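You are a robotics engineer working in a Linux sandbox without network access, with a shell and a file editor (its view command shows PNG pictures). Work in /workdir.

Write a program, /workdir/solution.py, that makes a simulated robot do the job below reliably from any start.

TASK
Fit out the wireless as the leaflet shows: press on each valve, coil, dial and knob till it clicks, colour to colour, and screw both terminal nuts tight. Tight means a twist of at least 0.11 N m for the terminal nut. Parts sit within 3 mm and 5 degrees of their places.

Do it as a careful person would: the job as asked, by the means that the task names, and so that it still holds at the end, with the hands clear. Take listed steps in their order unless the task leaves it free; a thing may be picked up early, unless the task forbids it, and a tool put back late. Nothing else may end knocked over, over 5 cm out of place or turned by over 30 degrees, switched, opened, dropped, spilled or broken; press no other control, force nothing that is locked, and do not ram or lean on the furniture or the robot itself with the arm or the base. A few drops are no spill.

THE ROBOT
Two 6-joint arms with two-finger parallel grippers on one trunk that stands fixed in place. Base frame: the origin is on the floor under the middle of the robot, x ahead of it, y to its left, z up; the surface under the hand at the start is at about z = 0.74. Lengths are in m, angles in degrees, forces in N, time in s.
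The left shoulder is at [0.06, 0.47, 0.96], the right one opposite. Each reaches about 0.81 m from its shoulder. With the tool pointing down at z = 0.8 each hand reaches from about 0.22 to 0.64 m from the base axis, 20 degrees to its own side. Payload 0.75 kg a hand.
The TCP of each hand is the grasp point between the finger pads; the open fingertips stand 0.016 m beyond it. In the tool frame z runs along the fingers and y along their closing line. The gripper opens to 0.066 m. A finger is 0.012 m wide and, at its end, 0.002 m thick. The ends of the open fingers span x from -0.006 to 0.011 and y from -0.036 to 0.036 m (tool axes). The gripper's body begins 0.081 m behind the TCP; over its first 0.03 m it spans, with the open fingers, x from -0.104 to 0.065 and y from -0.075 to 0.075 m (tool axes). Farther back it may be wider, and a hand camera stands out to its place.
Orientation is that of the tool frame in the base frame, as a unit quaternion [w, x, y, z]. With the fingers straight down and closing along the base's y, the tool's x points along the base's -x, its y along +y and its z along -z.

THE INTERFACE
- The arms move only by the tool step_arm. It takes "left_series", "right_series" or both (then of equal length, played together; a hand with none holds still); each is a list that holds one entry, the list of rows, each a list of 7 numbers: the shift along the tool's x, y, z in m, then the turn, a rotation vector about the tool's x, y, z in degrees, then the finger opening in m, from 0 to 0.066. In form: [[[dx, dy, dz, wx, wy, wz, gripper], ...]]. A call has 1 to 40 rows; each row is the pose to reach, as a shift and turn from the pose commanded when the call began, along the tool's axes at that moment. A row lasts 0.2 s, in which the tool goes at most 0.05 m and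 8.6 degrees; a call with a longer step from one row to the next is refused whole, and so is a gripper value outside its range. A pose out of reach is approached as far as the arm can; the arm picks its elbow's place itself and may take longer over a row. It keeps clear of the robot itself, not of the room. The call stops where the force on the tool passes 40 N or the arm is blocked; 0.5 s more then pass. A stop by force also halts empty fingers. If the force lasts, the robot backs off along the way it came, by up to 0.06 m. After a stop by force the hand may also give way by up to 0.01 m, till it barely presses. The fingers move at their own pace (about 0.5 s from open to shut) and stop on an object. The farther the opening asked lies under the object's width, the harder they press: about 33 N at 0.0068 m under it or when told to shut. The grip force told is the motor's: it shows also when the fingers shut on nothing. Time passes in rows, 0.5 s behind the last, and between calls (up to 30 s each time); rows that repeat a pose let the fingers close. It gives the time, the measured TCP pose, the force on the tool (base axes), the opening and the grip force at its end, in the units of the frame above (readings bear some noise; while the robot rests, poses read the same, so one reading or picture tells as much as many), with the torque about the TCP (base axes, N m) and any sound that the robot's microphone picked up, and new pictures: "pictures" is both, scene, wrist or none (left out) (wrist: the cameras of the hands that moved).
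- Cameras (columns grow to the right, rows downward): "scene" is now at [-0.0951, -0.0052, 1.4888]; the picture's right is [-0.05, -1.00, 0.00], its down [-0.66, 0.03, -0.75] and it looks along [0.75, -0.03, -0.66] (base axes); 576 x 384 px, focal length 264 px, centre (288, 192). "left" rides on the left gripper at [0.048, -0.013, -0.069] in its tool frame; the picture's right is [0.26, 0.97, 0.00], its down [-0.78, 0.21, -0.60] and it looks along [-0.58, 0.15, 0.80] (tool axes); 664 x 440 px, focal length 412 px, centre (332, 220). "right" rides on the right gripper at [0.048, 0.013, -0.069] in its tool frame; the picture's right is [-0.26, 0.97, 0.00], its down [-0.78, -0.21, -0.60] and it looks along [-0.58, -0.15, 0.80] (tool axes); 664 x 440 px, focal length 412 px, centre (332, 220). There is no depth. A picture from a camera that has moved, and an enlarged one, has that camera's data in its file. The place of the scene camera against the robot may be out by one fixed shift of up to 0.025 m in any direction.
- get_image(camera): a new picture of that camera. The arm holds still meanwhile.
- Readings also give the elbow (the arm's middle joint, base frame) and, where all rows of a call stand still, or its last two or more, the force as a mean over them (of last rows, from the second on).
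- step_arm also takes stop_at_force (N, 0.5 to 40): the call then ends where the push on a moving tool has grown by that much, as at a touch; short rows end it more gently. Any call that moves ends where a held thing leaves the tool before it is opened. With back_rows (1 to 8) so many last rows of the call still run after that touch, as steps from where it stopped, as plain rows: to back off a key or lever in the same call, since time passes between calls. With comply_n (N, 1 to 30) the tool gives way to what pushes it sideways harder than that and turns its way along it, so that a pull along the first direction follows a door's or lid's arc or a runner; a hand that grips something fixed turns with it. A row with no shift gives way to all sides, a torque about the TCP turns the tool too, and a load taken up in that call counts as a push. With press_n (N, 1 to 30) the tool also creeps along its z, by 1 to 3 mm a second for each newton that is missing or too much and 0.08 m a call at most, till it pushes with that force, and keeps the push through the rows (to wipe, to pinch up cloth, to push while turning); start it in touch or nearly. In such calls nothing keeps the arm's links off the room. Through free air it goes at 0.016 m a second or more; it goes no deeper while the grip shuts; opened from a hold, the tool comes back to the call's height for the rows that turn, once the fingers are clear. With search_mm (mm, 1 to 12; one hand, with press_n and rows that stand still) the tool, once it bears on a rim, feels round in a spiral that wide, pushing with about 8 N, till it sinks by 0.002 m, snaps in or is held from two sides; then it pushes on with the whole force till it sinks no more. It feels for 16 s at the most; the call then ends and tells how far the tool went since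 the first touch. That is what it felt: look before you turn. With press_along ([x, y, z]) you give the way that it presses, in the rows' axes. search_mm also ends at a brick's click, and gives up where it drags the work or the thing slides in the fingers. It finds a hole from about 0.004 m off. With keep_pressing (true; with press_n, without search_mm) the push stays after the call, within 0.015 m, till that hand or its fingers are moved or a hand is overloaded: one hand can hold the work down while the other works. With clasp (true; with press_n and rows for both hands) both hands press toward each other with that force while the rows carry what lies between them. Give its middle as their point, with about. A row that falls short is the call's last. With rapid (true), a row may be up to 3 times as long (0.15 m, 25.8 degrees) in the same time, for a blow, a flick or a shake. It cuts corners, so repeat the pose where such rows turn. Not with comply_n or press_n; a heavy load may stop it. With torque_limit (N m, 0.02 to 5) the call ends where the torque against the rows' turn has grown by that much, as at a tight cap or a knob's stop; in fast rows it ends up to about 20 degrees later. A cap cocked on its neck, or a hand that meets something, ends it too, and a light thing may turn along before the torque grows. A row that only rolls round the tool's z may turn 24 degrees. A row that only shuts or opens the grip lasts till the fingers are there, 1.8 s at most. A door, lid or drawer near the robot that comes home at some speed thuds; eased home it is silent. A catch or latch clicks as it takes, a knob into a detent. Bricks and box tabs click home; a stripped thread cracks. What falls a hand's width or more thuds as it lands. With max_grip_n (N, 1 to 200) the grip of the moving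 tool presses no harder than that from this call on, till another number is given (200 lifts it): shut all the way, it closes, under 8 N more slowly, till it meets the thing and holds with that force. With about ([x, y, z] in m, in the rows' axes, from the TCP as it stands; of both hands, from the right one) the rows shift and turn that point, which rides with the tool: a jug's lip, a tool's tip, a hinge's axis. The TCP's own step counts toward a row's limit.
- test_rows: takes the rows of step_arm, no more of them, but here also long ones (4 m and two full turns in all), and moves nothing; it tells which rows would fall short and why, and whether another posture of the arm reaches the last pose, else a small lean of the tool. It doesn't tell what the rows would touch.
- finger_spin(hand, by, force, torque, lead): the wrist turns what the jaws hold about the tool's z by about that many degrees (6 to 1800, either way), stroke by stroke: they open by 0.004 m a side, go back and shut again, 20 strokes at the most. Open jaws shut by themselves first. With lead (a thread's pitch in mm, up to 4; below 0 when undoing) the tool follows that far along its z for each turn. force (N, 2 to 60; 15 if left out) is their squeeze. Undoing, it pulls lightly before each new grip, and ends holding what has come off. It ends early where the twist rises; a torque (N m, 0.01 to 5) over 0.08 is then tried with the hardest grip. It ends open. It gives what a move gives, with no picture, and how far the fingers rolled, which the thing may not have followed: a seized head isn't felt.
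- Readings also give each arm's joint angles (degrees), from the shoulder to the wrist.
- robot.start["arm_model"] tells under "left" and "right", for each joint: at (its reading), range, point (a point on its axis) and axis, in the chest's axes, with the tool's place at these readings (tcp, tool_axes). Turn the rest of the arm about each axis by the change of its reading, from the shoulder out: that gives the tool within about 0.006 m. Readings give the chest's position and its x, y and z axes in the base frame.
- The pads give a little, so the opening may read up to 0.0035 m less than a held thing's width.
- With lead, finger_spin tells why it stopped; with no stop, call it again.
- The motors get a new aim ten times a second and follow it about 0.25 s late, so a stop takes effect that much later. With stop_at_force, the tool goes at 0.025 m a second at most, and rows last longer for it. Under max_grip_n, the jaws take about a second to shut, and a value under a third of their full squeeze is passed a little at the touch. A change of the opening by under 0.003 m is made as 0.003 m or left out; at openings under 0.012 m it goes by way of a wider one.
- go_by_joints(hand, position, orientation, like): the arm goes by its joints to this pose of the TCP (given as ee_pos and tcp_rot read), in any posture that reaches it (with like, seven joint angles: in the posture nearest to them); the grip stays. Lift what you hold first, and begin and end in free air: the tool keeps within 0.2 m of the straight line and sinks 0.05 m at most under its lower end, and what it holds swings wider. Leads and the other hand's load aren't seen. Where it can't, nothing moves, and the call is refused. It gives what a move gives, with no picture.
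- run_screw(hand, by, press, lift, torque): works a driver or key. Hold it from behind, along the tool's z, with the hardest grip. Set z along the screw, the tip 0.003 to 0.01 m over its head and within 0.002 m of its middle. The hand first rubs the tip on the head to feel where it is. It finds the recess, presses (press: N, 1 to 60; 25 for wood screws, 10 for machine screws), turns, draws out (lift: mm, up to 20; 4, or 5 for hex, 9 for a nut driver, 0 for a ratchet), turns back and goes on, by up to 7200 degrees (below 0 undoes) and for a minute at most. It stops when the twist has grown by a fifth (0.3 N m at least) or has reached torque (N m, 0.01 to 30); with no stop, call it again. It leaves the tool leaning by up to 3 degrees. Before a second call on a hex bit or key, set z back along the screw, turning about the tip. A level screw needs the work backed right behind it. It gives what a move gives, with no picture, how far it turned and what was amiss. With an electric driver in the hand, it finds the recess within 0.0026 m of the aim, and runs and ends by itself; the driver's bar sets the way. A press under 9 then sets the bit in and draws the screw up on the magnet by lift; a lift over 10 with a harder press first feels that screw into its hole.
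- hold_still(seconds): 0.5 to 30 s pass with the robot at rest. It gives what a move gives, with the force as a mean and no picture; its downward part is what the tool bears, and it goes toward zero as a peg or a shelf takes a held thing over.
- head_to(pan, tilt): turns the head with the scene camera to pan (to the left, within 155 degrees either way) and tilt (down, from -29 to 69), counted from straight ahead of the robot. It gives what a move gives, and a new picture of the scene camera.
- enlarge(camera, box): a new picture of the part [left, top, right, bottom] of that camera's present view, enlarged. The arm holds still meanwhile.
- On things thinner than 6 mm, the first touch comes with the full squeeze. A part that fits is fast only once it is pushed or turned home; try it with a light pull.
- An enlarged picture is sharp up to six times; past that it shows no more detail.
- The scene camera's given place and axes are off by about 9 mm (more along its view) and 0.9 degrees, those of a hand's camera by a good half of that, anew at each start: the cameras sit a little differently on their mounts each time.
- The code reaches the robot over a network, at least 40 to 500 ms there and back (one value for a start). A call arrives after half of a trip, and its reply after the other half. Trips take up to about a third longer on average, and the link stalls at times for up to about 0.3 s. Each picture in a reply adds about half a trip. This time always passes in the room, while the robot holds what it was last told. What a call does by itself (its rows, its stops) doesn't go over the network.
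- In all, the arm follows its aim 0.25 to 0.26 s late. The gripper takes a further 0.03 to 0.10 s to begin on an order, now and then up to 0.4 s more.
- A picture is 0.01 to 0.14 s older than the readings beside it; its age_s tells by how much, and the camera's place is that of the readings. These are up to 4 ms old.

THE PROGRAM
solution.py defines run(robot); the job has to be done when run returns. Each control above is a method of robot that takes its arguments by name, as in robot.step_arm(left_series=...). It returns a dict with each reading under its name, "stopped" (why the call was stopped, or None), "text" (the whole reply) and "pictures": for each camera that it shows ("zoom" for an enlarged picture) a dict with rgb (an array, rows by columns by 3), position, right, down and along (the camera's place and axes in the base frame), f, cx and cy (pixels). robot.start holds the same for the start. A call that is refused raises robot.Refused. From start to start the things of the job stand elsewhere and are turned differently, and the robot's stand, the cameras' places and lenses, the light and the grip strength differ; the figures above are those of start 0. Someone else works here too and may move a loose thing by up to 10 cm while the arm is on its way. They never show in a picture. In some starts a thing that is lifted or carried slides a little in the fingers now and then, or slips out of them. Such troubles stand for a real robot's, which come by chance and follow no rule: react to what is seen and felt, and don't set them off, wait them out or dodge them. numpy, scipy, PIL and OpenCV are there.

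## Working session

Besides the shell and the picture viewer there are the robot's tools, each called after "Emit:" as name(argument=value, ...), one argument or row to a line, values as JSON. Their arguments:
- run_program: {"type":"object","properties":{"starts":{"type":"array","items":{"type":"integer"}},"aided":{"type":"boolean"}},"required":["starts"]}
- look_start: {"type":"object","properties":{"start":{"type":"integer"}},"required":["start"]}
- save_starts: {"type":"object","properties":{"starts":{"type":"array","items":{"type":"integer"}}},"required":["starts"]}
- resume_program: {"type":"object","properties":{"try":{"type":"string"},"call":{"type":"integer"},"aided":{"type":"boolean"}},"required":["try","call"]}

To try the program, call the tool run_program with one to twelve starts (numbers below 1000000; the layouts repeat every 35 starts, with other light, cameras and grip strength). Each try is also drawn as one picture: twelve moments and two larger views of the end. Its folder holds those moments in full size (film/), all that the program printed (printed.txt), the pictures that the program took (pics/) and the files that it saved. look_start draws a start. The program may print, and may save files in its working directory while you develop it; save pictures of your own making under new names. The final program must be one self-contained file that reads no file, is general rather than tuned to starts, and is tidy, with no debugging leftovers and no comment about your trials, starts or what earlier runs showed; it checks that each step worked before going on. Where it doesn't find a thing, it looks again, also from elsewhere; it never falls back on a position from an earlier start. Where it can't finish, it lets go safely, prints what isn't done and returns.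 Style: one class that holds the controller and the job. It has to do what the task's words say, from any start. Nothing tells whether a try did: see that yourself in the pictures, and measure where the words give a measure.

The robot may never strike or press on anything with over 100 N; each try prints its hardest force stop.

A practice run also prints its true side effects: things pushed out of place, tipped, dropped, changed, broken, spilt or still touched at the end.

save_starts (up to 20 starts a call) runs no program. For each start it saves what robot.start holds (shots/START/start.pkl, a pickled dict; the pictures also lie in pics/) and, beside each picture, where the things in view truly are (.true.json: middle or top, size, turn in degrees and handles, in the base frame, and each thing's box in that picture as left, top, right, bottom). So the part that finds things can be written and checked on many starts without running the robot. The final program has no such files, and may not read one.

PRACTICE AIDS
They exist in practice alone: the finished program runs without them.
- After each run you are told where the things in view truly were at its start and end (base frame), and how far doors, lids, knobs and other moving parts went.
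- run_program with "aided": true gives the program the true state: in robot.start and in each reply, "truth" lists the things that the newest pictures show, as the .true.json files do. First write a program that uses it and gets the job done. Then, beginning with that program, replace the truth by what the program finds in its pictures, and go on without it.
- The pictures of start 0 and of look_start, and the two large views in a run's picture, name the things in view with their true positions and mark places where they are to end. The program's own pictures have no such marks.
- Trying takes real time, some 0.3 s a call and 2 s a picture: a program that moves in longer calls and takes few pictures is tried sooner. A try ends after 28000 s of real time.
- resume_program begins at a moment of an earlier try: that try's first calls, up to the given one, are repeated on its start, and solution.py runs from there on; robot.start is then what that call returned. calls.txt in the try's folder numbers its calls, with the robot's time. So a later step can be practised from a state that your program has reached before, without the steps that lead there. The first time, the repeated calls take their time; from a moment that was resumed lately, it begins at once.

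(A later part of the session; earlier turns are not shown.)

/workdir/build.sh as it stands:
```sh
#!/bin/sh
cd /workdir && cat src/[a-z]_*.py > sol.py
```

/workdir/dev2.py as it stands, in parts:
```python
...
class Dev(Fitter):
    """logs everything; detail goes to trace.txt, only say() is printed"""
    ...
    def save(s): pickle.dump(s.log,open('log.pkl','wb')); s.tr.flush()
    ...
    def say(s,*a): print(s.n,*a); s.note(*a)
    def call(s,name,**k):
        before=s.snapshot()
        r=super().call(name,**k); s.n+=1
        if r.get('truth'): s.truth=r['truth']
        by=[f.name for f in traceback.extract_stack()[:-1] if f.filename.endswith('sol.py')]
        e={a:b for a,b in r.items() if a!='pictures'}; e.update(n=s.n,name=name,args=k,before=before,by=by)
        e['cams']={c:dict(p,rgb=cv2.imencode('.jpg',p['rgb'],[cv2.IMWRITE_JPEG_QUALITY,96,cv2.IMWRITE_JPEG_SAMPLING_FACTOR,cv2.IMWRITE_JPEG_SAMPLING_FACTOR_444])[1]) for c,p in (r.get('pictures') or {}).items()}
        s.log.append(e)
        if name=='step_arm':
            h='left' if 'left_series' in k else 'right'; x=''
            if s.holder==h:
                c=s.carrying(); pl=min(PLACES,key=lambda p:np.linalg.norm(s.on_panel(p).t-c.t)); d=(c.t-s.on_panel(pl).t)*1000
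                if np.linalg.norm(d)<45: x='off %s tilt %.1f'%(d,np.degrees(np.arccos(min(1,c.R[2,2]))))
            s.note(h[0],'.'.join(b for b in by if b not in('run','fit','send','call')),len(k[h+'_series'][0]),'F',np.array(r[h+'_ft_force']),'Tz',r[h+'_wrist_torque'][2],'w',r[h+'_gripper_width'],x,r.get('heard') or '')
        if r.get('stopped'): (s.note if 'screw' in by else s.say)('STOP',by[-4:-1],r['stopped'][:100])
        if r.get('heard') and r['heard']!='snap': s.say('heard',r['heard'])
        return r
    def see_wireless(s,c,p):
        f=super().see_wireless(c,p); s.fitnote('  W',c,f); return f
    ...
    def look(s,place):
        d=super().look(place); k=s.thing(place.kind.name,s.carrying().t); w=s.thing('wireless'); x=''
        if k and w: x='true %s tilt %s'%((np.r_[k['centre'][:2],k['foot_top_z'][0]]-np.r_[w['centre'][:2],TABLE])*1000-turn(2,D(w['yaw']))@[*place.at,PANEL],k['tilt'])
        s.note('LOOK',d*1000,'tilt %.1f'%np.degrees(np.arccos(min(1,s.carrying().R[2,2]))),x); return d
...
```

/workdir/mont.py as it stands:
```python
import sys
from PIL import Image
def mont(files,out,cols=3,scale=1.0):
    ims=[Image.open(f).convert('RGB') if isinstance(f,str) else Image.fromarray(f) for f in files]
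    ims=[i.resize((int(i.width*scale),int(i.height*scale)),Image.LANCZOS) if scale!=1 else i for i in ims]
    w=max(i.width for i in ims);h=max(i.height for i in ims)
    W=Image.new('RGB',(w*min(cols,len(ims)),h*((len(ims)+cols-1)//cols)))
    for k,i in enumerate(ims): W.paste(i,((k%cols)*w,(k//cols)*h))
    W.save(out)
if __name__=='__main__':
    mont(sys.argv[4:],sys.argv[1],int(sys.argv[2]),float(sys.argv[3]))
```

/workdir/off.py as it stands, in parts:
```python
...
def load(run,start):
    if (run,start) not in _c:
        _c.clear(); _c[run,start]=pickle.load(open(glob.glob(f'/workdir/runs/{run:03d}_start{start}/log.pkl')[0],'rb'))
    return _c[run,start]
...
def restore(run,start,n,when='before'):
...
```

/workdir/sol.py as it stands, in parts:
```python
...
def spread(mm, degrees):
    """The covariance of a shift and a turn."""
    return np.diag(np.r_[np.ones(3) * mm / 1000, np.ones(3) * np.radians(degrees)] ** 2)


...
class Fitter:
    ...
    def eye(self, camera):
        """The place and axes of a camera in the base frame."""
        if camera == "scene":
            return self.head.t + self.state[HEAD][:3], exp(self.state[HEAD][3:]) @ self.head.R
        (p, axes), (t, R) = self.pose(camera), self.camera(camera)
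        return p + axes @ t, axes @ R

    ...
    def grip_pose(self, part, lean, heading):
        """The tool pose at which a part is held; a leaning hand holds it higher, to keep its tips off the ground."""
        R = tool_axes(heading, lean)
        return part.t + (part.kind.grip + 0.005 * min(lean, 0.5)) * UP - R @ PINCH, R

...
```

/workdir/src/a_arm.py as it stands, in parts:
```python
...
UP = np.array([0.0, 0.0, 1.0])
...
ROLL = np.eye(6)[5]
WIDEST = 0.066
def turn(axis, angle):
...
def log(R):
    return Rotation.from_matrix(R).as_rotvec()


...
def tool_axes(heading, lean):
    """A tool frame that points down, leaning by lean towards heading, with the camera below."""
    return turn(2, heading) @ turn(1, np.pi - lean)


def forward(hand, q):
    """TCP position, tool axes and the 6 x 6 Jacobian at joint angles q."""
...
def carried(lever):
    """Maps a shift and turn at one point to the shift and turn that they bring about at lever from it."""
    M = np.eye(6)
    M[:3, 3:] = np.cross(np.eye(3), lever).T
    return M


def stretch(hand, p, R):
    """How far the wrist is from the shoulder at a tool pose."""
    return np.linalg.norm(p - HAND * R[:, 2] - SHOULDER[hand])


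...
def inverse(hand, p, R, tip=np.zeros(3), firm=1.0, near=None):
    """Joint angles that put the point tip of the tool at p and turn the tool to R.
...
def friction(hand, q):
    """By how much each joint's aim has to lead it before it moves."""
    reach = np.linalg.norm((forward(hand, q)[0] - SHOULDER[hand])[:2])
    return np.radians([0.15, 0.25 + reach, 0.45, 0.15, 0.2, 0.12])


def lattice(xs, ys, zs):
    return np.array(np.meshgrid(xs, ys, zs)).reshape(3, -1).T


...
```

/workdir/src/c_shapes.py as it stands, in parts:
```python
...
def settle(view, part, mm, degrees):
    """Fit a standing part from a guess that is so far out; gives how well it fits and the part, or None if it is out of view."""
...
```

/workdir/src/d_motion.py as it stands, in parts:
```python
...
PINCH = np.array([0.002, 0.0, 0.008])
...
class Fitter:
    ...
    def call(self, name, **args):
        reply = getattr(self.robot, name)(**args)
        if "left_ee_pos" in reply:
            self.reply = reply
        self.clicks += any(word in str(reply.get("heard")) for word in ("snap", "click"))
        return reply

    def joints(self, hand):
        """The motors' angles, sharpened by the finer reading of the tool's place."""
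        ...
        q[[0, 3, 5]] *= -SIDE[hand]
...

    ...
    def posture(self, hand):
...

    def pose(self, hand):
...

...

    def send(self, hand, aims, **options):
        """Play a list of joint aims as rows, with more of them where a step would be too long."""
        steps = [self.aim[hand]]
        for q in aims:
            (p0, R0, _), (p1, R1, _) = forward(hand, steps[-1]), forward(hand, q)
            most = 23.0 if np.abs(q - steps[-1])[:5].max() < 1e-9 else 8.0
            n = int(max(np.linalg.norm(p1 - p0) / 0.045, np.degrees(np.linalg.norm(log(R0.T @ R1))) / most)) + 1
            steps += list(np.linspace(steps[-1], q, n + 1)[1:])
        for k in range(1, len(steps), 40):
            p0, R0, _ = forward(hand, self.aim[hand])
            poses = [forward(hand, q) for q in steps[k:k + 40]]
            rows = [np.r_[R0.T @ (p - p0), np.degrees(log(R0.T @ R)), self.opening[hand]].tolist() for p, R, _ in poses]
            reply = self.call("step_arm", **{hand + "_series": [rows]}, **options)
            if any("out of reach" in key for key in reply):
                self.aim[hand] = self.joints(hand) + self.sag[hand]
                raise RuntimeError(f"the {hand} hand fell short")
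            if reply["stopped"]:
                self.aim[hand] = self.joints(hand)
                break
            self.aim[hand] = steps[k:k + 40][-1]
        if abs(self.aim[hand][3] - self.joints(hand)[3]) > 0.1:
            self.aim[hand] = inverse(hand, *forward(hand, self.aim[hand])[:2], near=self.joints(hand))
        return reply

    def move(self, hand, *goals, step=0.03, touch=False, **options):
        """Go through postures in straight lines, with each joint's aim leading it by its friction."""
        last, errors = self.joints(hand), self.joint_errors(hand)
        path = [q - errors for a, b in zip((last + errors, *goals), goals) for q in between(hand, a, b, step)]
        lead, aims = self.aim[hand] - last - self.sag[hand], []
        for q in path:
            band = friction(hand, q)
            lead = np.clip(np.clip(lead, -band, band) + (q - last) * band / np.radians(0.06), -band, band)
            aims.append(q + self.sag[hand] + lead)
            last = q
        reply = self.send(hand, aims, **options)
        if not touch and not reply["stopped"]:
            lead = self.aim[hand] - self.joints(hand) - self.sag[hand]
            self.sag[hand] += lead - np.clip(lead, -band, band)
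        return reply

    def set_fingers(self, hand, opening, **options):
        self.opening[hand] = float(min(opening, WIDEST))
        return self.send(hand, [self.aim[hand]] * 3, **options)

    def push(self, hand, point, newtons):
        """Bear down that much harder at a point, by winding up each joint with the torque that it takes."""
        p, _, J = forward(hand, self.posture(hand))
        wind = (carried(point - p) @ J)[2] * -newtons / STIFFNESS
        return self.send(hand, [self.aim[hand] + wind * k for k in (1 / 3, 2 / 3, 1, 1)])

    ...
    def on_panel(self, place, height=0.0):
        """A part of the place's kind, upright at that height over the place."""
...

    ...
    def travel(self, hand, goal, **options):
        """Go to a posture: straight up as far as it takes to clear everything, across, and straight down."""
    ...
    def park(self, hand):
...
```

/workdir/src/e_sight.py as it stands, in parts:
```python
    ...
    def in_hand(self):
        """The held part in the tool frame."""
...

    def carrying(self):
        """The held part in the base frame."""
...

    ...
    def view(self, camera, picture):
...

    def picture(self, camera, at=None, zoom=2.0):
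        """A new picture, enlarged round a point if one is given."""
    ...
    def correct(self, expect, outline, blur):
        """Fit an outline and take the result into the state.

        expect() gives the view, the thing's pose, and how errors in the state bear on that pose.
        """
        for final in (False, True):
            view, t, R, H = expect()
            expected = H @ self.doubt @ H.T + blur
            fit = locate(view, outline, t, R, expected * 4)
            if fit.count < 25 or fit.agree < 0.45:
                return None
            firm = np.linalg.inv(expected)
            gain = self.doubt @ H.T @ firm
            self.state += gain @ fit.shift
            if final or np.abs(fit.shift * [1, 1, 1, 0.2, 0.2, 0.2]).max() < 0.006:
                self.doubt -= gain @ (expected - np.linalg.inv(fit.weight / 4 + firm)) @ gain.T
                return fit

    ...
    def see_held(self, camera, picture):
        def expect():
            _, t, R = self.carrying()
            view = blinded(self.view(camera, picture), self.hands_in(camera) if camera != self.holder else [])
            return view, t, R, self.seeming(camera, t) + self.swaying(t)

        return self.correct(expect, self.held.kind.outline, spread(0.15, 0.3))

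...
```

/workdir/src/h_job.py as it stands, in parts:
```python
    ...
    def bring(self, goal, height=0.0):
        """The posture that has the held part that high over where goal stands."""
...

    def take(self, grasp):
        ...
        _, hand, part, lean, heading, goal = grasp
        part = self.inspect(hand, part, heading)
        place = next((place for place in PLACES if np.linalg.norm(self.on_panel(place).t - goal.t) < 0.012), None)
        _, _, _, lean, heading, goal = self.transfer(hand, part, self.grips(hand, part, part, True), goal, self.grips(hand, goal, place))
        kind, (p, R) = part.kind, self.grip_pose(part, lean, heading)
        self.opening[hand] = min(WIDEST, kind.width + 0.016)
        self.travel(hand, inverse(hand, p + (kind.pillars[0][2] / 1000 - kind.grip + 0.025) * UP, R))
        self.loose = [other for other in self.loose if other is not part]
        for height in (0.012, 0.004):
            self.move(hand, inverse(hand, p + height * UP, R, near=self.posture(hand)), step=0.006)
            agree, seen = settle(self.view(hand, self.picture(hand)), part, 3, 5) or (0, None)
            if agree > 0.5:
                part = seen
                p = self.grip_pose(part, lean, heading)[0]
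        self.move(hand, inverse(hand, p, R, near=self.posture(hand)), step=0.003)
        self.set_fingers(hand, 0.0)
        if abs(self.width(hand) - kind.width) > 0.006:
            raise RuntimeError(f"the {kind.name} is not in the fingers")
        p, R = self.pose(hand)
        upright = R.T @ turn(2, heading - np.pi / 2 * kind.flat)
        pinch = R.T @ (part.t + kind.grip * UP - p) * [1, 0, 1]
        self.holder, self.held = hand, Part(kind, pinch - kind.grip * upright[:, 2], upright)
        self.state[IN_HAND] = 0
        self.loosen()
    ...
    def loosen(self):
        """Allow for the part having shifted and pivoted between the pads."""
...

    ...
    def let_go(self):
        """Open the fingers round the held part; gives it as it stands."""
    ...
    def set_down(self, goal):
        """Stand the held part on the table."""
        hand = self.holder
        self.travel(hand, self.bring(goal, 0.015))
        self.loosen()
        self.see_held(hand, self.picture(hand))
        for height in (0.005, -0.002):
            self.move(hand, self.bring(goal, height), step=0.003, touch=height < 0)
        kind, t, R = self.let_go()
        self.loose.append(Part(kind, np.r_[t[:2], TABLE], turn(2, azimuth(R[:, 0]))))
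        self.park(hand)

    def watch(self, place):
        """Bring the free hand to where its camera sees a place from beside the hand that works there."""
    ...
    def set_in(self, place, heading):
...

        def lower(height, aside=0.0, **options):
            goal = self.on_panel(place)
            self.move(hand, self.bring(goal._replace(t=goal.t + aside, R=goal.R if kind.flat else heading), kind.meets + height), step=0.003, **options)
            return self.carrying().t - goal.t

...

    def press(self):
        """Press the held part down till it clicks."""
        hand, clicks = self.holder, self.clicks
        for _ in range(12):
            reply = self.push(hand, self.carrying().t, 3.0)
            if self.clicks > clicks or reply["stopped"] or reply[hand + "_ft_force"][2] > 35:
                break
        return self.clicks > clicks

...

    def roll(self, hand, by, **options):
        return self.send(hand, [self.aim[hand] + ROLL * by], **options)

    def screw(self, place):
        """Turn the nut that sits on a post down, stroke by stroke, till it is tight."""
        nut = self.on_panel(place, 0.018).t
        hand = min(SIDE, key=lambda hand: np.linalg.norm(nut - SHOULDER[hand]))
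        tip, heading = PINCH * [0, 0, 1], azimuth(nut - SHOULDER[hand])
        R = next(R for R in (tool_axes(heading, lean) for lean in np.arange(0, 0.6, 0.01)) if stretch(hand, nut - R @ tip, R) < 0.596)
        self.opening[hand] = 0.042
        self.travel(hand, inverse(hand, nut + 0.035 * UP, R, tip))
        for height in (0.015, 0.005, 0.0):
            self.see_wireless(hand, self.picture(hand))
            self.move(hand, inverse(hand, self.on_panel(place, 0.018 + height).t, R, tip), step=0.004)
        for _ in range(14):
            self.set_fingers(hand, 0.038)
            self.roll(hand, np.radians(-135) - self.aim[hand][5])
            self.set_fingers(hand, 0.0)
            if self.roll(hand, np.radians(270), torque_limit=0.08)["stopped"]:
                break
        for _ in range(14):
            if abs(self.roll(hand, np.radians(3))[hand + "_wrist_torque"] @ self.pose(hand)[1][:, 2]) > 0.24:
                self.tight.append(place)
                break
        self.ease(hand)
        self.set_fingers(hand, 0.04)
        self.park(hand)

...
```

```bash
cd /workdir && python3 - <<'E'
import re
p='src/d_motion.py'; s=open(p).read()
a=s.index('    def send(self'); b=s.index('    def move(self')
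s=s[:a]+'''    def play(self, hand, rows, aim, **options):
        """Play rows of shifts and turns that end at a joint aim."""
        rows = [[*row, self.opening[hand]] for row in np.round(np.array(rows) * [1, 1, 1, *[180 / np.pi] * 3], 5).tolist()]
        reply = self.call("step_arm", **{hand + "_series": [rows]}, **options)
        if any("out of reach" in key for key in reply):
            self.aim[hand] = self.joints(hand) + self.sag[hand]
            raise RuntimeError(f"the {hand} hand fell short")
        self.aim[hand] = self.joints(hand) if reply["stopped"] else aim
        if abs(self.aim[hand][3] - self.joints(hand)[3]) > 0.1:
            self.aim[hand] = inverse(hand, *forward(hand, self.aim[hand])[:2], near=self.joints(hand))
        return reply

    def send(self, hand, aims, **options):
        """Go through a list of joint aims, with more rows where a step would be too long."""
        steps = [self.aim[hand]]
        for q in aims:
            (p0, R0, _), (p1, R1, _) = forward(hand, steps[-1]), forward(hand, q)
            n = int(max(np.linalg.norm(p1 - p0) / 0.045, np.linalg.norm(log(R0.T @ R1)) / 0.14)) + 1
            steps += list(np.linspace(steps[-1], q, n + 1)[1:])
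        for k in range(1, len(steps), 20):
            p0, R0, _ = forward(hand, self.aim[hand])
            poses = [forward(hand, q) for q in steps[k:k + 20]]
            reply = self.play(hand, [np.r_[R0.T @ (p - p0), log(R0.T @ R)] for p, R, _ in poses], steps[k:k + 20][-1], **options)
            if reply["stopped"]:
                break
        return reply

'''+s[b:]
a=s.index('    def set_fingers'); b=s.index('    def push(')
s=s[:a]+'''    def nudge(self, hand, tip, target, touch=False):
        """Bring a point of the tool to a target close by.

        The arm takes turns only coarsely, so this looks for the plain shift that drags the joints there through their friction.
        """
        q, (p, R, J), (aim_p, aim_R, aim_J) = self.joints(hand), forward(hand, self.posture(hand)), forward(hand, self.aim[hand])
        winding = np.linalg.solve(aim_J.T @ aim_J + 1e-5 * np.eye(6), aim_J[:3].T)
        band, effect = friction(hand, q), (carried(R @ tip) @ J)[:3]
        shift = way = target - p - R @ tip
        for cell in (0.001, 0.0002, 0.00005):
            shifts = shift + cell * SEARCH
            lead = self.aim[hand] - q - self.sag[hand] + shifts @ winding.T
            miss = (lead - np.clip(lead, -band, band)) @ effect.T - way
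            shift = shifts[((miss**2) @ [1, 1, 0.3] + 0.002 * ((shifts - way) ** 2).sum(1)).argmin()]
        n = int(np.linalg.norm(shift) / 0.003) + 2
        rows = np.outer(np.arange(1, n + 1) / n, np.r_[shift @ aim_R, 0, 0, 0])
        reply = self.play(hand, rows, inverse(hand, aim_p + shift, aim_R, near=self.aim[hand]))
        if not touch and not reply["stopped"]:
            moved, lead = self.joints(hand) - q, self.aim[hand] - self.joints(hand) - self.sag[hand]
            self.sag[hand] += lead - np.where(np.abs(moved) > np.radians(0.12), np.sign(moved) * band, np.clip(lead, -band, band))
        return reply

    def roll(self, hand, by, **options):
        n = int(abs(by) / 0.4) + 1
        return self.play(hand, np.outer(np.arange(1, n + 1) / n, ROLL * by), self.aim[hand] + ROLL * by, **options)

    def set_fingers(self, hand, opening, **options):
        self.opening[hand] = float(min(opening, WIDEST))
        return self.play(hand, np.zeros((3, 6)), self.aim[hand], **options)

'''+s[b:]
s=s.replace('LEANS = ','SEARCH = lattice(range(-8, 9), range(-8, 9), range(-22, 23))\nLEANS = ',1)
open(p,'w').write(s)
p='src/h_job.py'; s=open(p).read()
a=s.index('    def roll(self'); b=s.index('    def screw(')
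s=s[:a]+s[b:]
open(p,'w').write(s)
p='src/a_arm.py'; s=open(p).read()
s=s.replace('0.25 + reach, 0.45','0.33 + 1.05 * reach, 0.45')
open(p,'w').write(s)
E
./build.sh; cat > solution.py <<'E'
import sys; sys.path.insert(0,'/workdir')
from dev2 import *
np.set_printoptions(precision=1,suppress=True,linewidth=200)
def run(robot):
    x=Dev(robot); h='left'; rng=np.random.default_rng(1); x.park('right')
    for P,head,lean,tip in (([0.47,0.0,0.92],-0.88,0.63,[0,0,.015]),([0.62,0.0,0.94],-0.7,1.15,[-.055,0,.025]),([0.42,0.2,0.9],-0.5,0.2,[0,0,.015]),([0.55,0.15,0.92],-0.2,0.7,[0,0,.015])):
        P=np.array(P); tip=np.array(tip); R=tool_axes(head,lean); E=[]; x.say('stretch %.3f'%stretch(h,P,R),np.degrees(inverse(h,P,R)))
        at=lambda:(lambda p,R:p+R@tip)(*x.pose(h))
        for rep in range(4):
            x.move(h,inverse(h,P+0.03*UP,R)); T=P+R@tip+np.r_[rng.normal(size=2)*0.003,0]
            x.move(h,inverse(h,T+0.012*UP,R,tip),step=0.004); e=[(at()-T-0.012*UP)*1000]
            for z in (9,7,5,3,2,0,-3,-7):
                if z==3: T=T+np.r_[rng.normal(size=2)*0.001,0]
                x.nudge(h,tip,T+z/1000*UP); e.append((at()-T-z/1000*UP)*1000)
            E.append(e)
        E=np.array(E); x.say(' lat',np.sqrt((E[:,:,:2]**2).sum(2).mean(0)),'max',np.linalg.norm(E[:,:,:2],axis=2).max(0),'z',np.sqrt((E[:,:,2]**2).mean(0)))
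    x.save()
E
```

```text
(no output)
```

Emit:
run_program(
  starts=[2],
)

```text
start 2: the program ran to its end; ended at 220 s after 161 calls; force stops 0; side effects: none; picture: runs/023_start2/film.png
truly, at the start (base frame, m): valve wireless middle [0.513, -0.037, 0.776], turned -104.0 degrees; red valve middle [0.544, -0.372, 0.784], turned -76.0 degrees; yellow valve middle [0.632, -0.304, 0.784], turned -58.0 degrees; green valve middle [0.539, -0.287, 0.784], turned -93.0 degrees; blue valve middle [0.629, -0.383, 0.784], turned -95.0 degrees; orange coil middle [0.641, 0.216, 0.777], turned -119.0 degrees; purple coil middle [0.666, 0.337, 0.77], turned -127.0 degrees; large brown dial middle [0.563, 0.219, 0.752], turned -89.0 degrees; large brown dial middle [0.577, 0.302, 0.752], turned -63.0 degrees; small cream knob middle [0.417, -0.287, 0.749], turned -81.0 degrees; small cream knob middle [0.413, -0.339, 0.749], turned -68.0 degrees; small cream knob middle [0.428, -0.403, 0.749], turned -127.0 degrees; small cream knob middle [0.498, 0.236, 0.749], turned -128.0 degrees; terminal nut middle [0.385, 0.262, 0.748], turned -115.0 degrees; terminal nut middle [0.468, 0.363, 0.748], turned -122.0 degrees
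truly, at the end (base frame, m): valve wireless middle [0.513, -0.037, 0.776], turned -104.0 degrees; red valve middle [0.544, -0.372, 0.784], turned -76.0 degrees; yellow valve middle [0.632, -0.304, 0.784], turned -58.0 degrees; green valve middle [0.539, -0.287, 0.784], turned -93.0 degrees; blue valve middle [0.629, -0.383, 0.784], turned -95.0 degrees; orange coil middle [0.641, 0.216, 0.777], turned -119.0 degrees; purple coil middle [0.666, 0.337, 0.77], turned -127.0 degrees; large brown dial middle [0.563, 0.219, 0.752], turned -89.0 degrees; large brown dial middle [0.577, 0.302, 0.752], turned -63.0 degrees; small cream knob middle [0.417, -0.287, 0.749], turned -81.0 degrees; small cream knob middle [0.413, -0.339, 0.749], turned -68.0 degrees; small cream knob middle [0.428, -0.403, 0.749], turned -127.0 degrees; small cream knob middle [0.498, 0.236, 0.749], turned -128.0 degrees; terminal nut middle [0.385, 0.262, 0.748], turned -115.0 degrees; terminal nut middle [0.468, 0.363, 0.748], turned -122.0 degrees; leaflet middle [0.818, -0.105, 0.873], turned -82.0 degrees
1 stretch 0.520 [-48.5  34.8  72.8  -1.9  36.3   3. ]
41  lat [1.2 0.7 0.7 0.6 0.7 0.7 0.5 0.6 1.4] max [2.1 1.  1.3 1.  1.1 1.1 0.7 0.7 2.3] z [3.6 1.8 1.8 1.1 1.6 0.4 0.8 1.5 1.9]
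41 stretch 0.552 [-40.   48.3  59.8  -1.2   6.    1.2]
81  lat [0.8 1.7 0.4 1.  1.1 1.2 0.8 1.5 1.6] max [1.1 2.5 0.6 2.  2.1 2.3 1.2 2.1 2.4] z [2.3 1.9 1.8 1.5 1.6 1.3 1.7 4.6 1.4]
81 stretch 0.433 [-37.7  16.6 100.1   2.3  52.  -10.2]
121  lat [0.8 0.5 0.5 0.3 0.8 0.5 0.4 0.7 0.5] max [1.4 0.8 0.6 0.5 1.3 0.7 0.5 1.1 0.9] z [2.2 0.4 0.7 0.7 0.3 0.9 0.5 0.3 0.5]
121 stretch 0.481 [-39.   28.3  86.   32.8  33.4 -50. ]
161  lat [1.  0.9 0.7 1.  0.9 0.4 0.5 0.9 0.8] max [1.6 1.4 1.1 1.4 1.2 0.5 0.7 1.2 1.1] z [0.6 1.3 1.7 1.1 0.8 0.7 0.8 1.  0.4]
```

```bash
cd /workdir && cat > q2.py <<'E'
from off import *
import sys
np.set_printoptions(precision=2,suppress=True,linewidth=220,formatter={'float':lambda v:'%5.2f'%v})
run,start,a,b=map(int,sys.argv[1:5]); h=sys.argv[5] if len(sys.argv)>5 else 'left'
L=load(run,start); f=restore(run,start,a)
def Q(e): f.reply=e; return f.joints(h)
prev=[e for e in L[:a-1] if 'left_ee_pos' in e][-1]
for e,n in zip(L[a-1:b],L[a:b+1]):
    if e['name']!='step_arm' or h+'_series' not in e['args']: continue
    q0,q1=Q(prev),Q(e); A0,A1=e['before']['aim'][h],n['before']['aim'][h]; band=friction(h,q0); lead=A1-q0-e['before']['sag'][h]
    D=np.degrees; k=[0,1,2,4]
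    print(e['n'],e['by'][-3][:5],len(e['args'][h+'_series'][0]),'dA',D(A1-A0)[k],'pred',D(lead-np.clip(lead,-band,band))[k],'dq',D(q1-q0)[k],'A-q',D(A1-q1)[k],np.array(e[h+'_ft_force']).round(0).astype(int))
    prev=e
E
python3 q2.py 23 2 3 31; python3 q2.py 23 2 43 71
```

```text
3 move 4 dA [ 0.27  0.73  3.13 -3.27] pred [ 0.17  0.08  2.23 -3.27] dq [ 0.18  1.06  1.54 -2.66] A-q [ 0.15  0.01  1.10 -1.08] [ 1 -2  5]
43 move 4 dA [-0.36  1.37  1.86 -2.69] pred [-0.25  1.09  1.04 -2.69] dq [-0.18  1.31  0.83 -2.49] A-q [-0.23 -0.02  0.95 -0.94] [ 2 -1  5]Traceback (most recent call last):
  File "/workdir/q2.py", line 12, in <module>
    print(e['n'],e['by'][-3][:5],len(e['args'][h+'_series'][0]),'dA',D(A1-A0)[k],'pred',D(lead-np.clip(lead,-band,band))[k],'dq',D(q1-q0)[k],'A-q',D(A1-q1)[k],np.array(e[h+'_ft_force']).round(0).astype(int))
                 ~~~~~~~^^^^
IndexError: list index out of range
Traceback (most recent call last):
  File "/workdir/q2.py", line 12, in <module>
    print(e['n'],e['by'][-3][:5],len(e['args'][h+'_series'][0]),'dA',D(A1-A0)[k],'pred',D(lead-np.clip(lead,-band,band))[k],'dq',D(q1-q0)[k],'A-q',D(A1-q1)[k],np.array(e[h+'_ft_force']).round(0).astype(int))
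                 ~~~~~~~^^^^
IndexError: list index out of range
```

```bash
cd /workdir && sed -i "s/e\['by'\]\[-3\]\[:5\]/[b for b in e['by'] if b not in ('play','send','call')][-1][:5]/" q2.py && python3 q2.py 23 2 3 31; python3 q2.py 23 2 43 71
```

```text
3 move 4 dA [ 0.27  0.73  3.13 -3.27] pred [ 0.17  0.08  2.23 -3.27] dq [ 0.18  1.06  1.54 -2.66] A-q [ 0.15  0.01  1.10 -1.08] [ 1 -2  5]
4 nudge 5 dA [-0.29 -0.13 -2.04  2.16] pred [ 0.00  0.00 -1.14  1.76] dq [-0.01 -0.01 -1.25  1.84] A-q [-0.13 -0.10  0.31 -0.76] [-10  13   0]
5 nudge 4 dA [ 0.32 -0.35  1.55 -1.18] pred [ 0.04  0.00  0.65 -0.78] dq [ 0.07  0.06  1.00 -1.22] A-q [ 0.11 -0.51  0.86 -0.73] [ 6 -6  3]
6 nudge 2 dA [ 0.09  0.19 -0.11 -0.07] pred [ 0.05  0.00  0.00 -0.07] dq [ 0.10 -0.01  0.16 -0.12] A-q [ 0.11 -0.32  0.59 -0.68] [ 4 -6  2]
7 nudge 5 dA [-0.37  0.84  0.52 -1.37] pred [-0.11  0.00  0.52 -1.37] dq [-0.02  0.43  0.30 -1.30] A-q [-0.24  0.09  0.80 -0.74] [ 1 -1  6]
8 nudge 4 dA [-0.11  0.06 -1.58  1.52] pred [-0.11  0.06 -0.68  1.12] dq [-0.00  0.11 -0.78  1.23] A-q [-0.36  0.03  0.01 -0.46] [-11  12  -1]
9 nudge 3 dA [-0.12 -0.35  1.30 -0.95] pred [-0.12  0.00  0.40 -0.55] dq [-0.14  0.01  0.63 -0.78] A-q [-0.33 -0.33  0.67 -0.63] [ 4 -4  2]
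10 nudge 3 dA [ 0.32  0.62 -0.44 -0.17] pred [ 0.02  0.21  0.00 -0.17] dq [-0.01  0.04  0.07 -0.20] A-q [-0.00  0.26  0.16 -0.60] [-3  4  4]
11 nudge 3 dA [ 0.02  0.53 -0.33 -0.20] pred [ 0.02  0.53  0.00 -0.20] dq [ 0.00  0.67 -0.13 -0.04] A-q [ 0.02  0.12 -0.03 -0.76] [-10  10   1]
12 move 2 dA [-0.57 -4.97 -1.58  3.38] pred [-0.27 -3.00 -1.58  2.98] dq [-0.34 -3.11 -1.46  2.73] A-q [-0.21 -1.74 -0.16 -0.11] [ 1 -2 -7]
13 move 5 dA [ 0.63  3.11  2.34 -2.84] pred [ 0.40  1.25  1.44 -2.44] dq [ 0.29  1.03  1.92 -2.79] A-q [ 0.12  0.34  0.26 -0.15] [ 1 -2  5]
14 nudge 2 dA [ 0.07  0.54 -0.98  0.45] pred [ 0.07  0.54 -0.56  0.40] dq [ 0.05  0.66 -0.23  0.09] A-q [ 0.15  0.21 -0.49  0.21] [-11  12  -1]
15 nudge 2 dA [ 0.03  0.06 -0.32  0.26] pred [ 0.03  0.06 -0.32  0.26] dq [ 0.04  0.02 -0.15  0.16] A-q [ 0.14  0.25 -0.66  0.30] [-11  11   0]
16 nudge 2 dA [-0.09  0.23 -0.14 -0.08] pred [ 0.00  0.23 -0.14  0.00] dq [ 0.02  0.13 -0.21  0.06] A-q [ 0.03  0.35 -0.60  0.16] [-8  9  1]
17 nudge 3 dA [-0.22 -0.65  1.55 -0.91] pred [-0.03  0.00  0.65 -0.65] dq [ 0.01  0.01  0.52 -0.56] A-q [-0.20 -0.31  0.43 -0.19] [ 6 -5  2]
18 nudge 2 dA [-0.05  0.07  0.36 -0.43] pred [-0.05  0.00  0.36 -0.43] dq [-0.01 -0.02  0.42 -0.48] A-q [-0.23 -0.22  0.36 -0.14] [ 6 -5  2]
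19 nudge 3 dA [-0.05  0.78 -0.98  0.20] pred [-0.05  0.22 -0.08  0.00] dq [-0.01  0.19  0.03  0.03] A-q [-0.26  0.38 -0.65  0.04] [-10  10   0]
20 nudge 3 dA [-0.04  0.28  0.16 -0.44] pred [-0.04  0.28  0.00 -0.26] dq [-0.10  0.27 -0.18 -0.18] A-q [-0.21  0.38 -0.31 -0.22] [-6  8  2]
21 nudge 4 dA [ 0.31 -0.44  2.08 -1.64] pred [ 0.06  0.00  1.18 -1.64] dq [-0.00  0.10  1.51 -1.76] A-q [ 0.10 -0.16  0.26 -0.10] [ 3 -5  3]
22 move 2 dA [-0.52 -3.71 -4.66  6.09] pred [-0.22 -2.28 -3.76  5.69] dq [-0.16 -2.33 -4.10  6.15] A-q [-0.26 -1.54 -0.30 -0.15] [ 1 -1 -7]
23 move 6 dA [ 0.34  2.96  2.73 -3.27] pred [ 0.04  1.03  2.17 -3.27] dq [-0.03  1.24  1.82 -2.97] A-q [ 0.10  0.18  0.62 -0.45] [ 1 -2  5]
24 nudge 3 dA [ 0.18  0.09  0.55 -0.64] pred [ 0.18  0.00  0.55 -0.64] dq [ 0.14  0.09  0.64 -0.64] A-q [ 0.14  0.18  0.53 -0.45] [-1  0  4]
25 nudge 2 dA [ 0.02  0.27 -0.10 -0.17] pred [ 0.02  0.07  0.00 -0.17] dq [-0.00  0.21  0.08 -0.31] A-q [ 0.16  0.25  0.34 -0.31] [0 0 5]
26 nudge 2 dA [ 0.02  0.03  0.00 -0.03] pred [ 0.02  0.03  0.00 -0.03] dq [ 0.01  0.03  0.01  0.00] A-q [ 0.17  0.25  0.33 -0.34] [-1 -1  4]
27 nudge 2 dA [ 0.06 -0.06  0.61 -0.55] pred [ 0.06  0.00  0.42 -0.55] dq [ 0.03  0.05  0.49 -0.59] A-q [ 0.19  0.13  0.46 -0.30] [ 2 -2  4]
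28 nudge 2 dA [ 0.02  0.14 -0.06 -0.08] pred [ 0.02  0.02  0.00 -0.08] dq [ 0.07  0.03  0.04 -0.08] A-q [ 0.15  0.24  0.36 -0.29] [ 2 -2  4]
29 nudge 2 dA [-0.30  0.17 -0.06 -0.12] pred [-0.05  0.16  0.00 -0.12] dq [ 0.01  0.08  0.02 -0.15] A-q [-0.17  0.34  0.27 -0.27] [0 0 4]
30 nudge 3 dA [-0.07  0.15  0.78 -0.93] pred [-0.07  0.15  0.59 -0.93] dq [-0.03  0.30  0.50 -0.80] A-q [-0.21  0.19  0.54 -0.41] [ 2 -1  3]
31 nudge 2 dA [-0.06  0.21  0.17 -0.38] pred [-0.06  0.21  0.17 -0.38] dq [-0.02  0.22  0.26 -0.46] A-q [-0.24  0.17  0.45 -0.32] [2 0 4]
43 move 4 dA [-0.36  1.37  1.86 -2.69] pred [-0.25  1.09  1.04 -2.69] dq [-0.18  1.31  0.83 -2.49] A-q [-0.23 -0.02  0.95 -0.94] [ 2 -1  5]
44 nudge 2 dA [-0.10  0.06  0.28 -0.35] pred [-0.10  0.00  0.28 -0.35] dq [-0.02  0.03  0.30 -0.30] A-q [-0.32  0.01  0.94 -0.99] [ 3 -1  5]
45 nudge 2 dA [-0.08  0.28 -0.31  0.03] pred [-0.08  0.09  0.00  0.00] dq [-0.14  0.12  0.06 -0.11] A-q [-0.25  0.16  0.57 -0.84] [-1  2  4]
46 nudge 3 dA [ 0.48  0.11 -0.00 -0.11] pred [ 0.18  0.11  0.00  0.00] dq [ 0.03  0.35 -0.03 -0.12] A-q [ 0.20 -0.07  0.60 -0.84] [-4  2  3]
47 nudge 3 dA [ 0.13  0.00  0.53 -0.53] pred [ 0.13  0.00  0.18 -0.38] dq [ 0.12  0.03  0.26 -0.37] A-q [ 0.21 -0.10  0.87 -0.99] [ 2 -3  4]
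48 nudge 2 dA [-0.02  0.03  0.00 -0.03] pred [ 0.00  0.00  0.00 -0.03] dq [ 0.01  0.02  0.02  0.01] A-q [ 0.17 -0.10  0.85 -1.04] [ 2 -2  3]
49 nudge 2 dA [ 0.03  0.02  0.23 -0.25] pred [ 0.00  0.00  0.21 -0.25] dq [ 0.01  0.03  0.36 -0.42] A-q [ 0.19 -0.10  0.71 -0.87] [ 3 -3  4]
50 nudge 2 dA [ 0.01  0.18 -0.09 -0.09] pred [ 0.00  0.16  0.00 -0.09] dq [ 0.07 -0.00  0.09 -0.06] A-q [ 0.13  0.08  0.54 -0.91] [-1  0  4]
51 nudge 4 dA [-0.42  0.51  0.37 -0.88] pred [-0.19  0.51  0.19 -0.88] dq [-0.00  0.58  0.10 -0.74] A-q [-0.28  0.01  0.80 -1.04] [-1  2  4]
52 move 3 dA [-0.09 -4.94 -2.81  4.64] pred [-0.09 -2.75 -1.91  4.24] dq [-0.15 -3.06 -1.89  4.20] A-q [-0.22 -1.88 -0.11 -0.60] [ 5 -2 -5]
53 move 6 dA [-0.01  3.54  1.89 -2.72] pred [ 0.00  1.65  0.99 -2.32] dq [-0.06  1.52  1.17 -2.67] A-q [-0.17  0.15  0.61 -0.65] [ 0 -1  4]
54 nudge 3 dA [ 0.36  0.36  0.01 -0.37] pred [ 0.17  0.36  0.00 -0.02] dq [-0.00  0.55  0.01 -0.04] A-q [ 0.19 -0.04  0.61 -0.98] [-6  3  3]
55 nudge 2 dA [ 0.27  0.00  0.19 -0.17] pred [ 0.27  0.00  0.01 -0.15] dq [ 0.24  0.05  0.12 -0.39] A-q [ 0.21 -0.08  0.68 -0.76] [ 3 -2  4]
56 nudge 2 dA [-0.00  0.12  0.15 -0.26] pred [ 0.00  0.07  0.15 -0.26] dq [ 0.02  0.06  0.23 -0.44] A-q [ 0.19 -0.03  0.59 -0.59] [ 4 -2  4]
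57 nudge 3 dA [-0.23  0.21 -1.28  1.06] pred [ 0.00  0.21 -0.38  0.66] dq [ 0.00  0.16 -0.54  0.83] A-q [-0.05  0.02 -0.15 -0.36] [-15  13   1]
58 nudge 2 dA [-0.08 -0.72  1.11 -0.39] pred [-0.04  0.00  0.21  0.00] dq [-0.01  0.03 -0.02 -0.01] A-q [-0.12 -0.73  0.98 -0.75] [ 8 -4  1]
59 nudge 6 dA [ 0.39  1.11  0.70 -1.79] pred [ 0.09  0.37  0.70 -1.77] dq [ 0.01  0.30  1.12 -1.99] A-q [ 0.27  0.08  0.56 -0.54] [ 2 -3  5]
60 nudge 4 dA [ 0.09  0.21 -1.48  1.28] pred [ 0.09  0.21 -0.58  0.88] dq [ 0.16  0.28 -0.54  0.88] A-q [ 0.20  0.01 -0.38 -0.15] [-16  10   1]
61 nudge 3 dA [-0.44  0.20  0.22 -0.45] pred [-0.14  0.20  0.00 -0.05] dq [-0.04  0.10 -0.17  0.01] A-q [-0.19  0.11  0.01 -0.61] [-7  7  3]
62 move 2 dA [-0.26 -4.93 -1.40  4.25] pred [-0.26 -2.73 -1.40  3.85] dq [-0.28 -2.86 -1.46  4.02] A-q [-0.17 -1.96  0.07 -0.38] [ 5 -3 -7]
63 move 8 dA [-1.00  2.80  3.31 -3.38] pred [-0.98  0.73  2.47 -3.15] dq [-0.96  0.92  2.54 -3.03] A-q [-0.21 -0.08  0.84 -0.73] [0 3 4]
64 nudge 3 dA [ 0.46  0.10  0.05 -0.19] pred [ 0.16  0.00  0.00 -0.19] dq [-0.01  0.02  0.23 -0.28] A-q [ 0.26 -0.01  0.66 -0.64] [ 0 -1  4]
65 nudge 3 dA [ 0.24  0.19 -1.36  1.16] pred [ 0.24  0.08 -0.46  0.76] dq [ 0.23  0.14 -0.30  0.60] A-q [ 0.26  0.04 -0.40 -0.08] [-15  11   1]
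66 nudge 2 dA [-0.02  0.06 -0.07  0.01] pred [ 0.00  0.06 -0.07  0.01] dq [ 0.01  0.03 -0.06  0.02] A-q [ 0.24  0.07 -0.40 -0.08] [-14  10   0]
67 nudge 3 dA [-0.45  0.21 -0.04 -0.14] pred [-0.18  0.20 -0.04  0.00] dq [-0.01  0.15 -0.27  0.12] A-q [-0.21  0.12 -0.18 -0.34] [-14  13   1]
68 nudge 5 dA [-0.23  0.26  1.66 -1.88] pred [-0.23  0.26  0.76 -1.75] dq [-0.24  0.33  0.61 -1.50] A-q [-0.20  0.05  0.87 -0.72] [ 2 -1  4]
69 nudge 2 dA [ 0.00  0.04  0.21 -0.25] pred [ 0.00  0.04  0.21 -0.25] dq [-0.03  0.05  0.53 -0.43] A-q [-0.17  0.03  0.55 -0.54] [ 3 -3  3]
70 nudge 4 dA [ 0.45  0.17 -1.44  1.22] pred [ 0.19  0.16 -0.54  0.82] dq [ 0.00  0.14 -0.73  1.08] A-q [ 0.28  0.06 -0.16 -0.40] [-14  12   0]
71 nudge 5 dA [ 0.19  0.40  1.52 -1.93] pred [ 0.19  0.40  0.62 -1.53] dq [ 0.20  0.40  0.49 -1.40] A-q [ 0.28  0.07  0.87 -0.92] [ 2 -2  5]
```

```bash
cd /workdir && cut -c1-170 runs/017_*/printed.txt | head -24; python3 - <<'E'
p='src/d_motion.py'; s=open(p).read()
s=s.replace("((miss**2) @ [1, 1, 0.3] + 0.002 * ((shifts - way) ** 2).sum(1)).argmin()","(miss**2 @ [1, 1, 0.3] + (shifts - way) ** 2 @ [0.015, 0.015, 0.002]).argmin()")
open(p,'w').write(s)
p='src/a_arm.py'; s=open(p).read()
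s=s.replace('[0.15, 0.33 + 1.05 * reach, 0.45, 0.15, 0.2, 0.12]','[0.2, 0.33 + 1.05 * reach, 0.48, 0.15, 0.23, 0.12]')
open(p,'w').write(s)
p='src/e_sight.py'; s=open(p).read()
s=s.replace('spread(0.15, 0.3))','spread(0.15, 0.8))').replace('fit.count < 25 or','fit.count < 20 or')
open(p,'w').write(s)
p='src/h_job.py'; s=open(p).read()
a=s.index('        for height in (0.012, 0.004):'); b=s.index('        self.set_fingers(hand, 0.0)')
s=s[:a]+'''        self.move(hand, inverse(hand, p + 0.013 * UP, R, near=self.posture(hand)), step=0.006)
        for height in (0.005, 0.0):
            agree, seen = settle(self.view(hand, self.picture(hand)), part, 3, 5) or (0, None)
            if agree > 0.5:
                part = seen
            self.nudge(hand, PINCH, self.grip_pose(part, lean, heading)[0] + R @ PINCH + height * UP)
'''+s[b:]
a=s.index('        for height in (0.005, -0.002):'); b=s.index('        kind, t, R = self.let_go()')
s=s[:a]+'''        self.move(hand, self.bring(goal, 0.008), step=0.004)
        for height in (0.003, -0.002):
            self.nudge(hand, self.in_hand().t, goal.t + height * UP, touch=height < 0)
'''+s[b:]
a=s.index('        def lower(height'); b=s.index('    def press(')
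s=s[:a]+'''        def goal():
            part = self.on_panel(place, kind.meets)
            return part if kind.flat else part._replace(R=heading)

        def lower(height, aside):
            self.nudge(hand, self.in_hand().t, goal().t + aside + height * UP, touch=height < 0.001)
            return np.linalg.norm((self.carrying().t - goal().t - aside)[:2])

        self.travel(hand, self.bring(goal(), 0.024))
        self.watch(place)
        self.loosen()
        self.look(place)
        for attempt in range(9):
            aside = turn(2, 2.4 * attempt)[:, 0] * 0.0005 * max(0, attempt - 2)
            self.move(hand, self.bring(goal(), 0.011), step=0.004)
            lower(0.006, aside)
            self.look(place)
            for height in (0.003, 0.002, 0.0015, 0.001):
                if lower(height, aside) < 0.0007:
                    break
            for height in (-0.002, -0.006):
                lower(height, aside)
            if self.look(place)[2] < kind.meets - 0.003:
                return
        raise RuntimeError(f"the {kind.name} does not go onto its place")

'''+s[b:]
a=s.index('        for height in (0.015, 0.005, 0.0):'); b=s.index('        for _ in range(14):')
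s=s[:a]+'''        self.see_wireless(hand, self.picture(hand))
        self.move(hand, inverse(hand, self.on_panel(place, 0.03).t, R, tip), step=0.004)
        for height in (0.022, 0.018):
            self.see_wireless(hand, self.picture(hand))
            self.nudge(hand, tip, self.on_panel(place, height).t)
'''+s[b:]
open(p,'w').write(s)
E
./build.sh; sed -i "s/if b not in('run','fit','send','call')/if b not in('run','fit','send','call','play')/" dev2.py; cp runs/020_start2/solution.py solution.py
```

```text
0 start q6 -2.1 est [ 0.4 -1.  16.9] z 0.806 yaw -104.0 0 F [-14.8, -10.0, 5.1] Tz 0.0 w 0.0241 
2 back q6 -134.6 est [-1.4  1.3 11.6] z 0.806 yaw -104.0 0 F [-8.8, -5.3, 1.3] Tz -0.02 w 0.0363 
4 turn q6 134.1 est [ 0.3 -2.3 10.6] z 0.805 yaw -9.0 0 F [0.1, -0.8, 3.9] Tz 0.06 w 0.0248 
8 turn q6 134.3 est [-0.  -2.6  9.4] z 0.805 yaw 88.0 0 F [-6.9, -6.1, 0.9] Tz 0.02 w 0.0244 
12 turn q6 134.4 est [ 0.1 -2.6  8.1] z 0.804 yaw 180.0 0 F [-8.9, -6.8, 0.0] Tz 0.04 w 0.0244 
16 turn q6 134.3 est [-0.3 -3.   8.2] z 0.803 yaw -89.0 0 F [-11.5, -8.3, -0.6] Tz 0.06 w 0.0244 
20 turn q6 134.2 est [ 0.1 -2.2  8.6] z 0.802 yaw 1.0 0 F [-7.5, -5.8, 0.4] Tz 0.05 w 0.0244 
24 turn q6 134.4 est [ 0.1 -2.7  7.3] z 0.802 yaw 91.0 0 F [6.2, 3.1, 4.4] Tz 0.04 w 0.0244 
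28 turn q6 134.9 est [-0.7 -3.1  6.6] z 0.801 yaw -179.0 0 F [7.0, 3.1, 2.6] Tz 0.03 w 0.0244 
32 turn q6 134.0 est [-0.7 -2.4  5.5] z 0.8 yaw -88.0 0 F [5.9, 3.5, 1.3] Tz 0.15 w 0.0244 
36 turn q6 -128.4 est [-1.4 -0.3  6.9] z 0.8 yaw -96.0 0 F [-10.8, -6.4, 0.8] Tz -0.17 w 0.0244 stopped in row 2 (right hand): the torque grew by the amount asked; the co
37 more q6 -128.2 est [-1.4 -0.3  6.9] z 0.8 yaw -97.0 0 F [9.7, 5.0, 1.0] Tz 0.22 w 0.0244 
38 more q6 -125.6 est [-1.3 -0.3  6.8] z 0.8 yaw -99.0 0 F [18.2, 11.5, 4.6] Tz 0.22 w 0.0244 
39 more q6 -122.2 est [-1.3 -0.2  6.9] z 0.8 yaw -102.0 0 F [3.6, 1.5, 0.7] Tz 0.19 w 0.0244 
40 more q6 -119.7 est [-1.2 -0.1  6.8] z 0.8 yaw -104.0 0 F [19.6, 12.4, 2.6] Tz 0.29 w 0.0244 
41 more q6 -117.4 est [-1.4  0.   7. ] z 0.8 yaw -104.0 0 F [8.4, 3.7, 2.5] Tz 0.41 w 0.0244 
42 more q6 -114.5 est [-1.4  0.1  7. ] z 0.8 yaw -104.0 0 F [2.2, 1.3, 0.4] Tz 0.41 w 0.0248 
43 more q6 -110.8 est [-1.4  0.2  7. ] z 0.8 yaw -104.0 0 F [-13.1, -9.5, 0.2] Tz 0.36 w 0.0248 
44 more q6 -107.6 est [-0.9 -0.2  7. ] z 0.8 yaw -104.0 0 F [14.2, 9.3, 2.8] Tz 0.31 w 0.0248 
45 more q6 -104.1 est [-1.4  0.3  7. ] z 0.8 yaw -104.0 0 F [7.8, 4.3, 0.1] Tz 0.25 w 0.0248 
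46 more q6 -101.2 est [-1.8  0.7  7.1] z 0.8 yaw -104.0 0 F [-13.9, -8.8, -0.4] Tz 0.21 w 0.0248 
47 more q6 -97.5 est [-2.3  1.6  7. ] z 0.8 yaw -104.0 0 F [-0.1, 0.2, 0.6] Tz 0.09 w 0.0244 
48 more q6 -94.9 est [-2.3  1.8  7. ] z 0.8 yaw -104.0 0 F [4.9, 3.3, -0.7] Tz 0.08 w 0.0244 
49 more q6 -92.0 est [-2.2  2.1  7. ] z 0.8 yaw -104.0 0 F [4.2, 3.4, 0.3] Tz 0.21 w 0.0244 
```

Emit:
run_program(
  starts=[2],
  aided=true,
)

```text
start 2: the program ran to its end; ended at 514 s after 311 calls; force stops 1, the hardest at 42 N; side effects: wireless knob3 is still touched; picture: runs/024_start2/film.png
truly, at the start (base frame, m): valve wireless middle [0.513, -0.037, 0.776], turned -104.0 degrees; red valve middle [0.544, -0.372, 0.784], turned -76.0 degrees; yellow valve middle [0.632, -0.304, 0.784], turned -58.0 degrees; green valve middle [0.539, -0.287, 0.784], turned -93.0 degrees; blue valve middle [0.629, -0.383, 0.784], turned -95.0 degrees; orange coil middle [0.641, 0.216, 0.777], turned -119.0 degrees; purple coil middle [0.666, 0.337, 0.77], turned -127.0 degrees; large brown dial middle [0.563, 0.219, 0.752], turned -89.0 degrees; large brown dial middle [0.577, 0.302, 0.752], turned -63.0 degrees; small cream knob middle [0.417, -0.287, 0.749], turned -81.0 degrees; small cream knob middle [0.413, -0.339, 0.749], turned -68.0 degrees; small cream knob middle [0.428, -0.403, 0.749], turned -127.0 degrees; small cream knob middle [0.498, 0.236, 0.749], turned -128.0 degrees; terminal nut middle [0.385, 0.262, 0.748], turned -115.0 degrees; terminal nut middle [0.468, 0.363, 0.748], turned -122.0 degrees
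truly, at the end (base frame, m): valve wireless middle [0.513, -0.036, 0.776], turned -104.0 degrees; red valve middle [0.544, -0.372, 0.784], turned -76.0 degrees; yellow valve middle [0.632, -0.304, 0.784], turned -58.0 degrees; green valve middle [0.539, -0.287, 0.784], turned -93.0 degrees; blue valve middle [0.629, -0.383, 0.784], turned -95.0 degrees; orange coil middle [0.641, 0.216, 0.777], turned -119.0 degrees; purple coil middle [0.666, 0.337, 0.77], turned -127.0 degrees; large brown dial middle [0.563, 0.219, 0.752], turned -89.0 degrees; large brown dial middle [0.577, 0.302, 0.752], turned -63.0 degrees; small cream knob middle [0.417, -0.287, 0.749], turned -81.0 degrees; small cream knob middle [0.413, -0.339, 0.749], turned -68.0 degrees; small cream knob middle [0.428, -0.403, 0.749], turned -127.0 degrees; small cream knob middle [0.531, -0.005, 0.807], turned -161.0 degrees; terminal nut middle [0.44, -0.08, 0.808], turned -134.0 degrees; terminal nut middle [0.422, -0.153, 0.808], turned -170.0 degrees; leaflet middle [0.818, -0.105, 0.873], turned -82.0 degrees
29 missing []
87 fitted terminal nut
131 tight True
220 fitted terminal nut
276 tight True
311 STOP ['press', 'push', 'send'] stopped in row 4 (left hand): the force on the tool passed its limit at 42 N (the readings are from 
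311 ERROR the knob did not click
```

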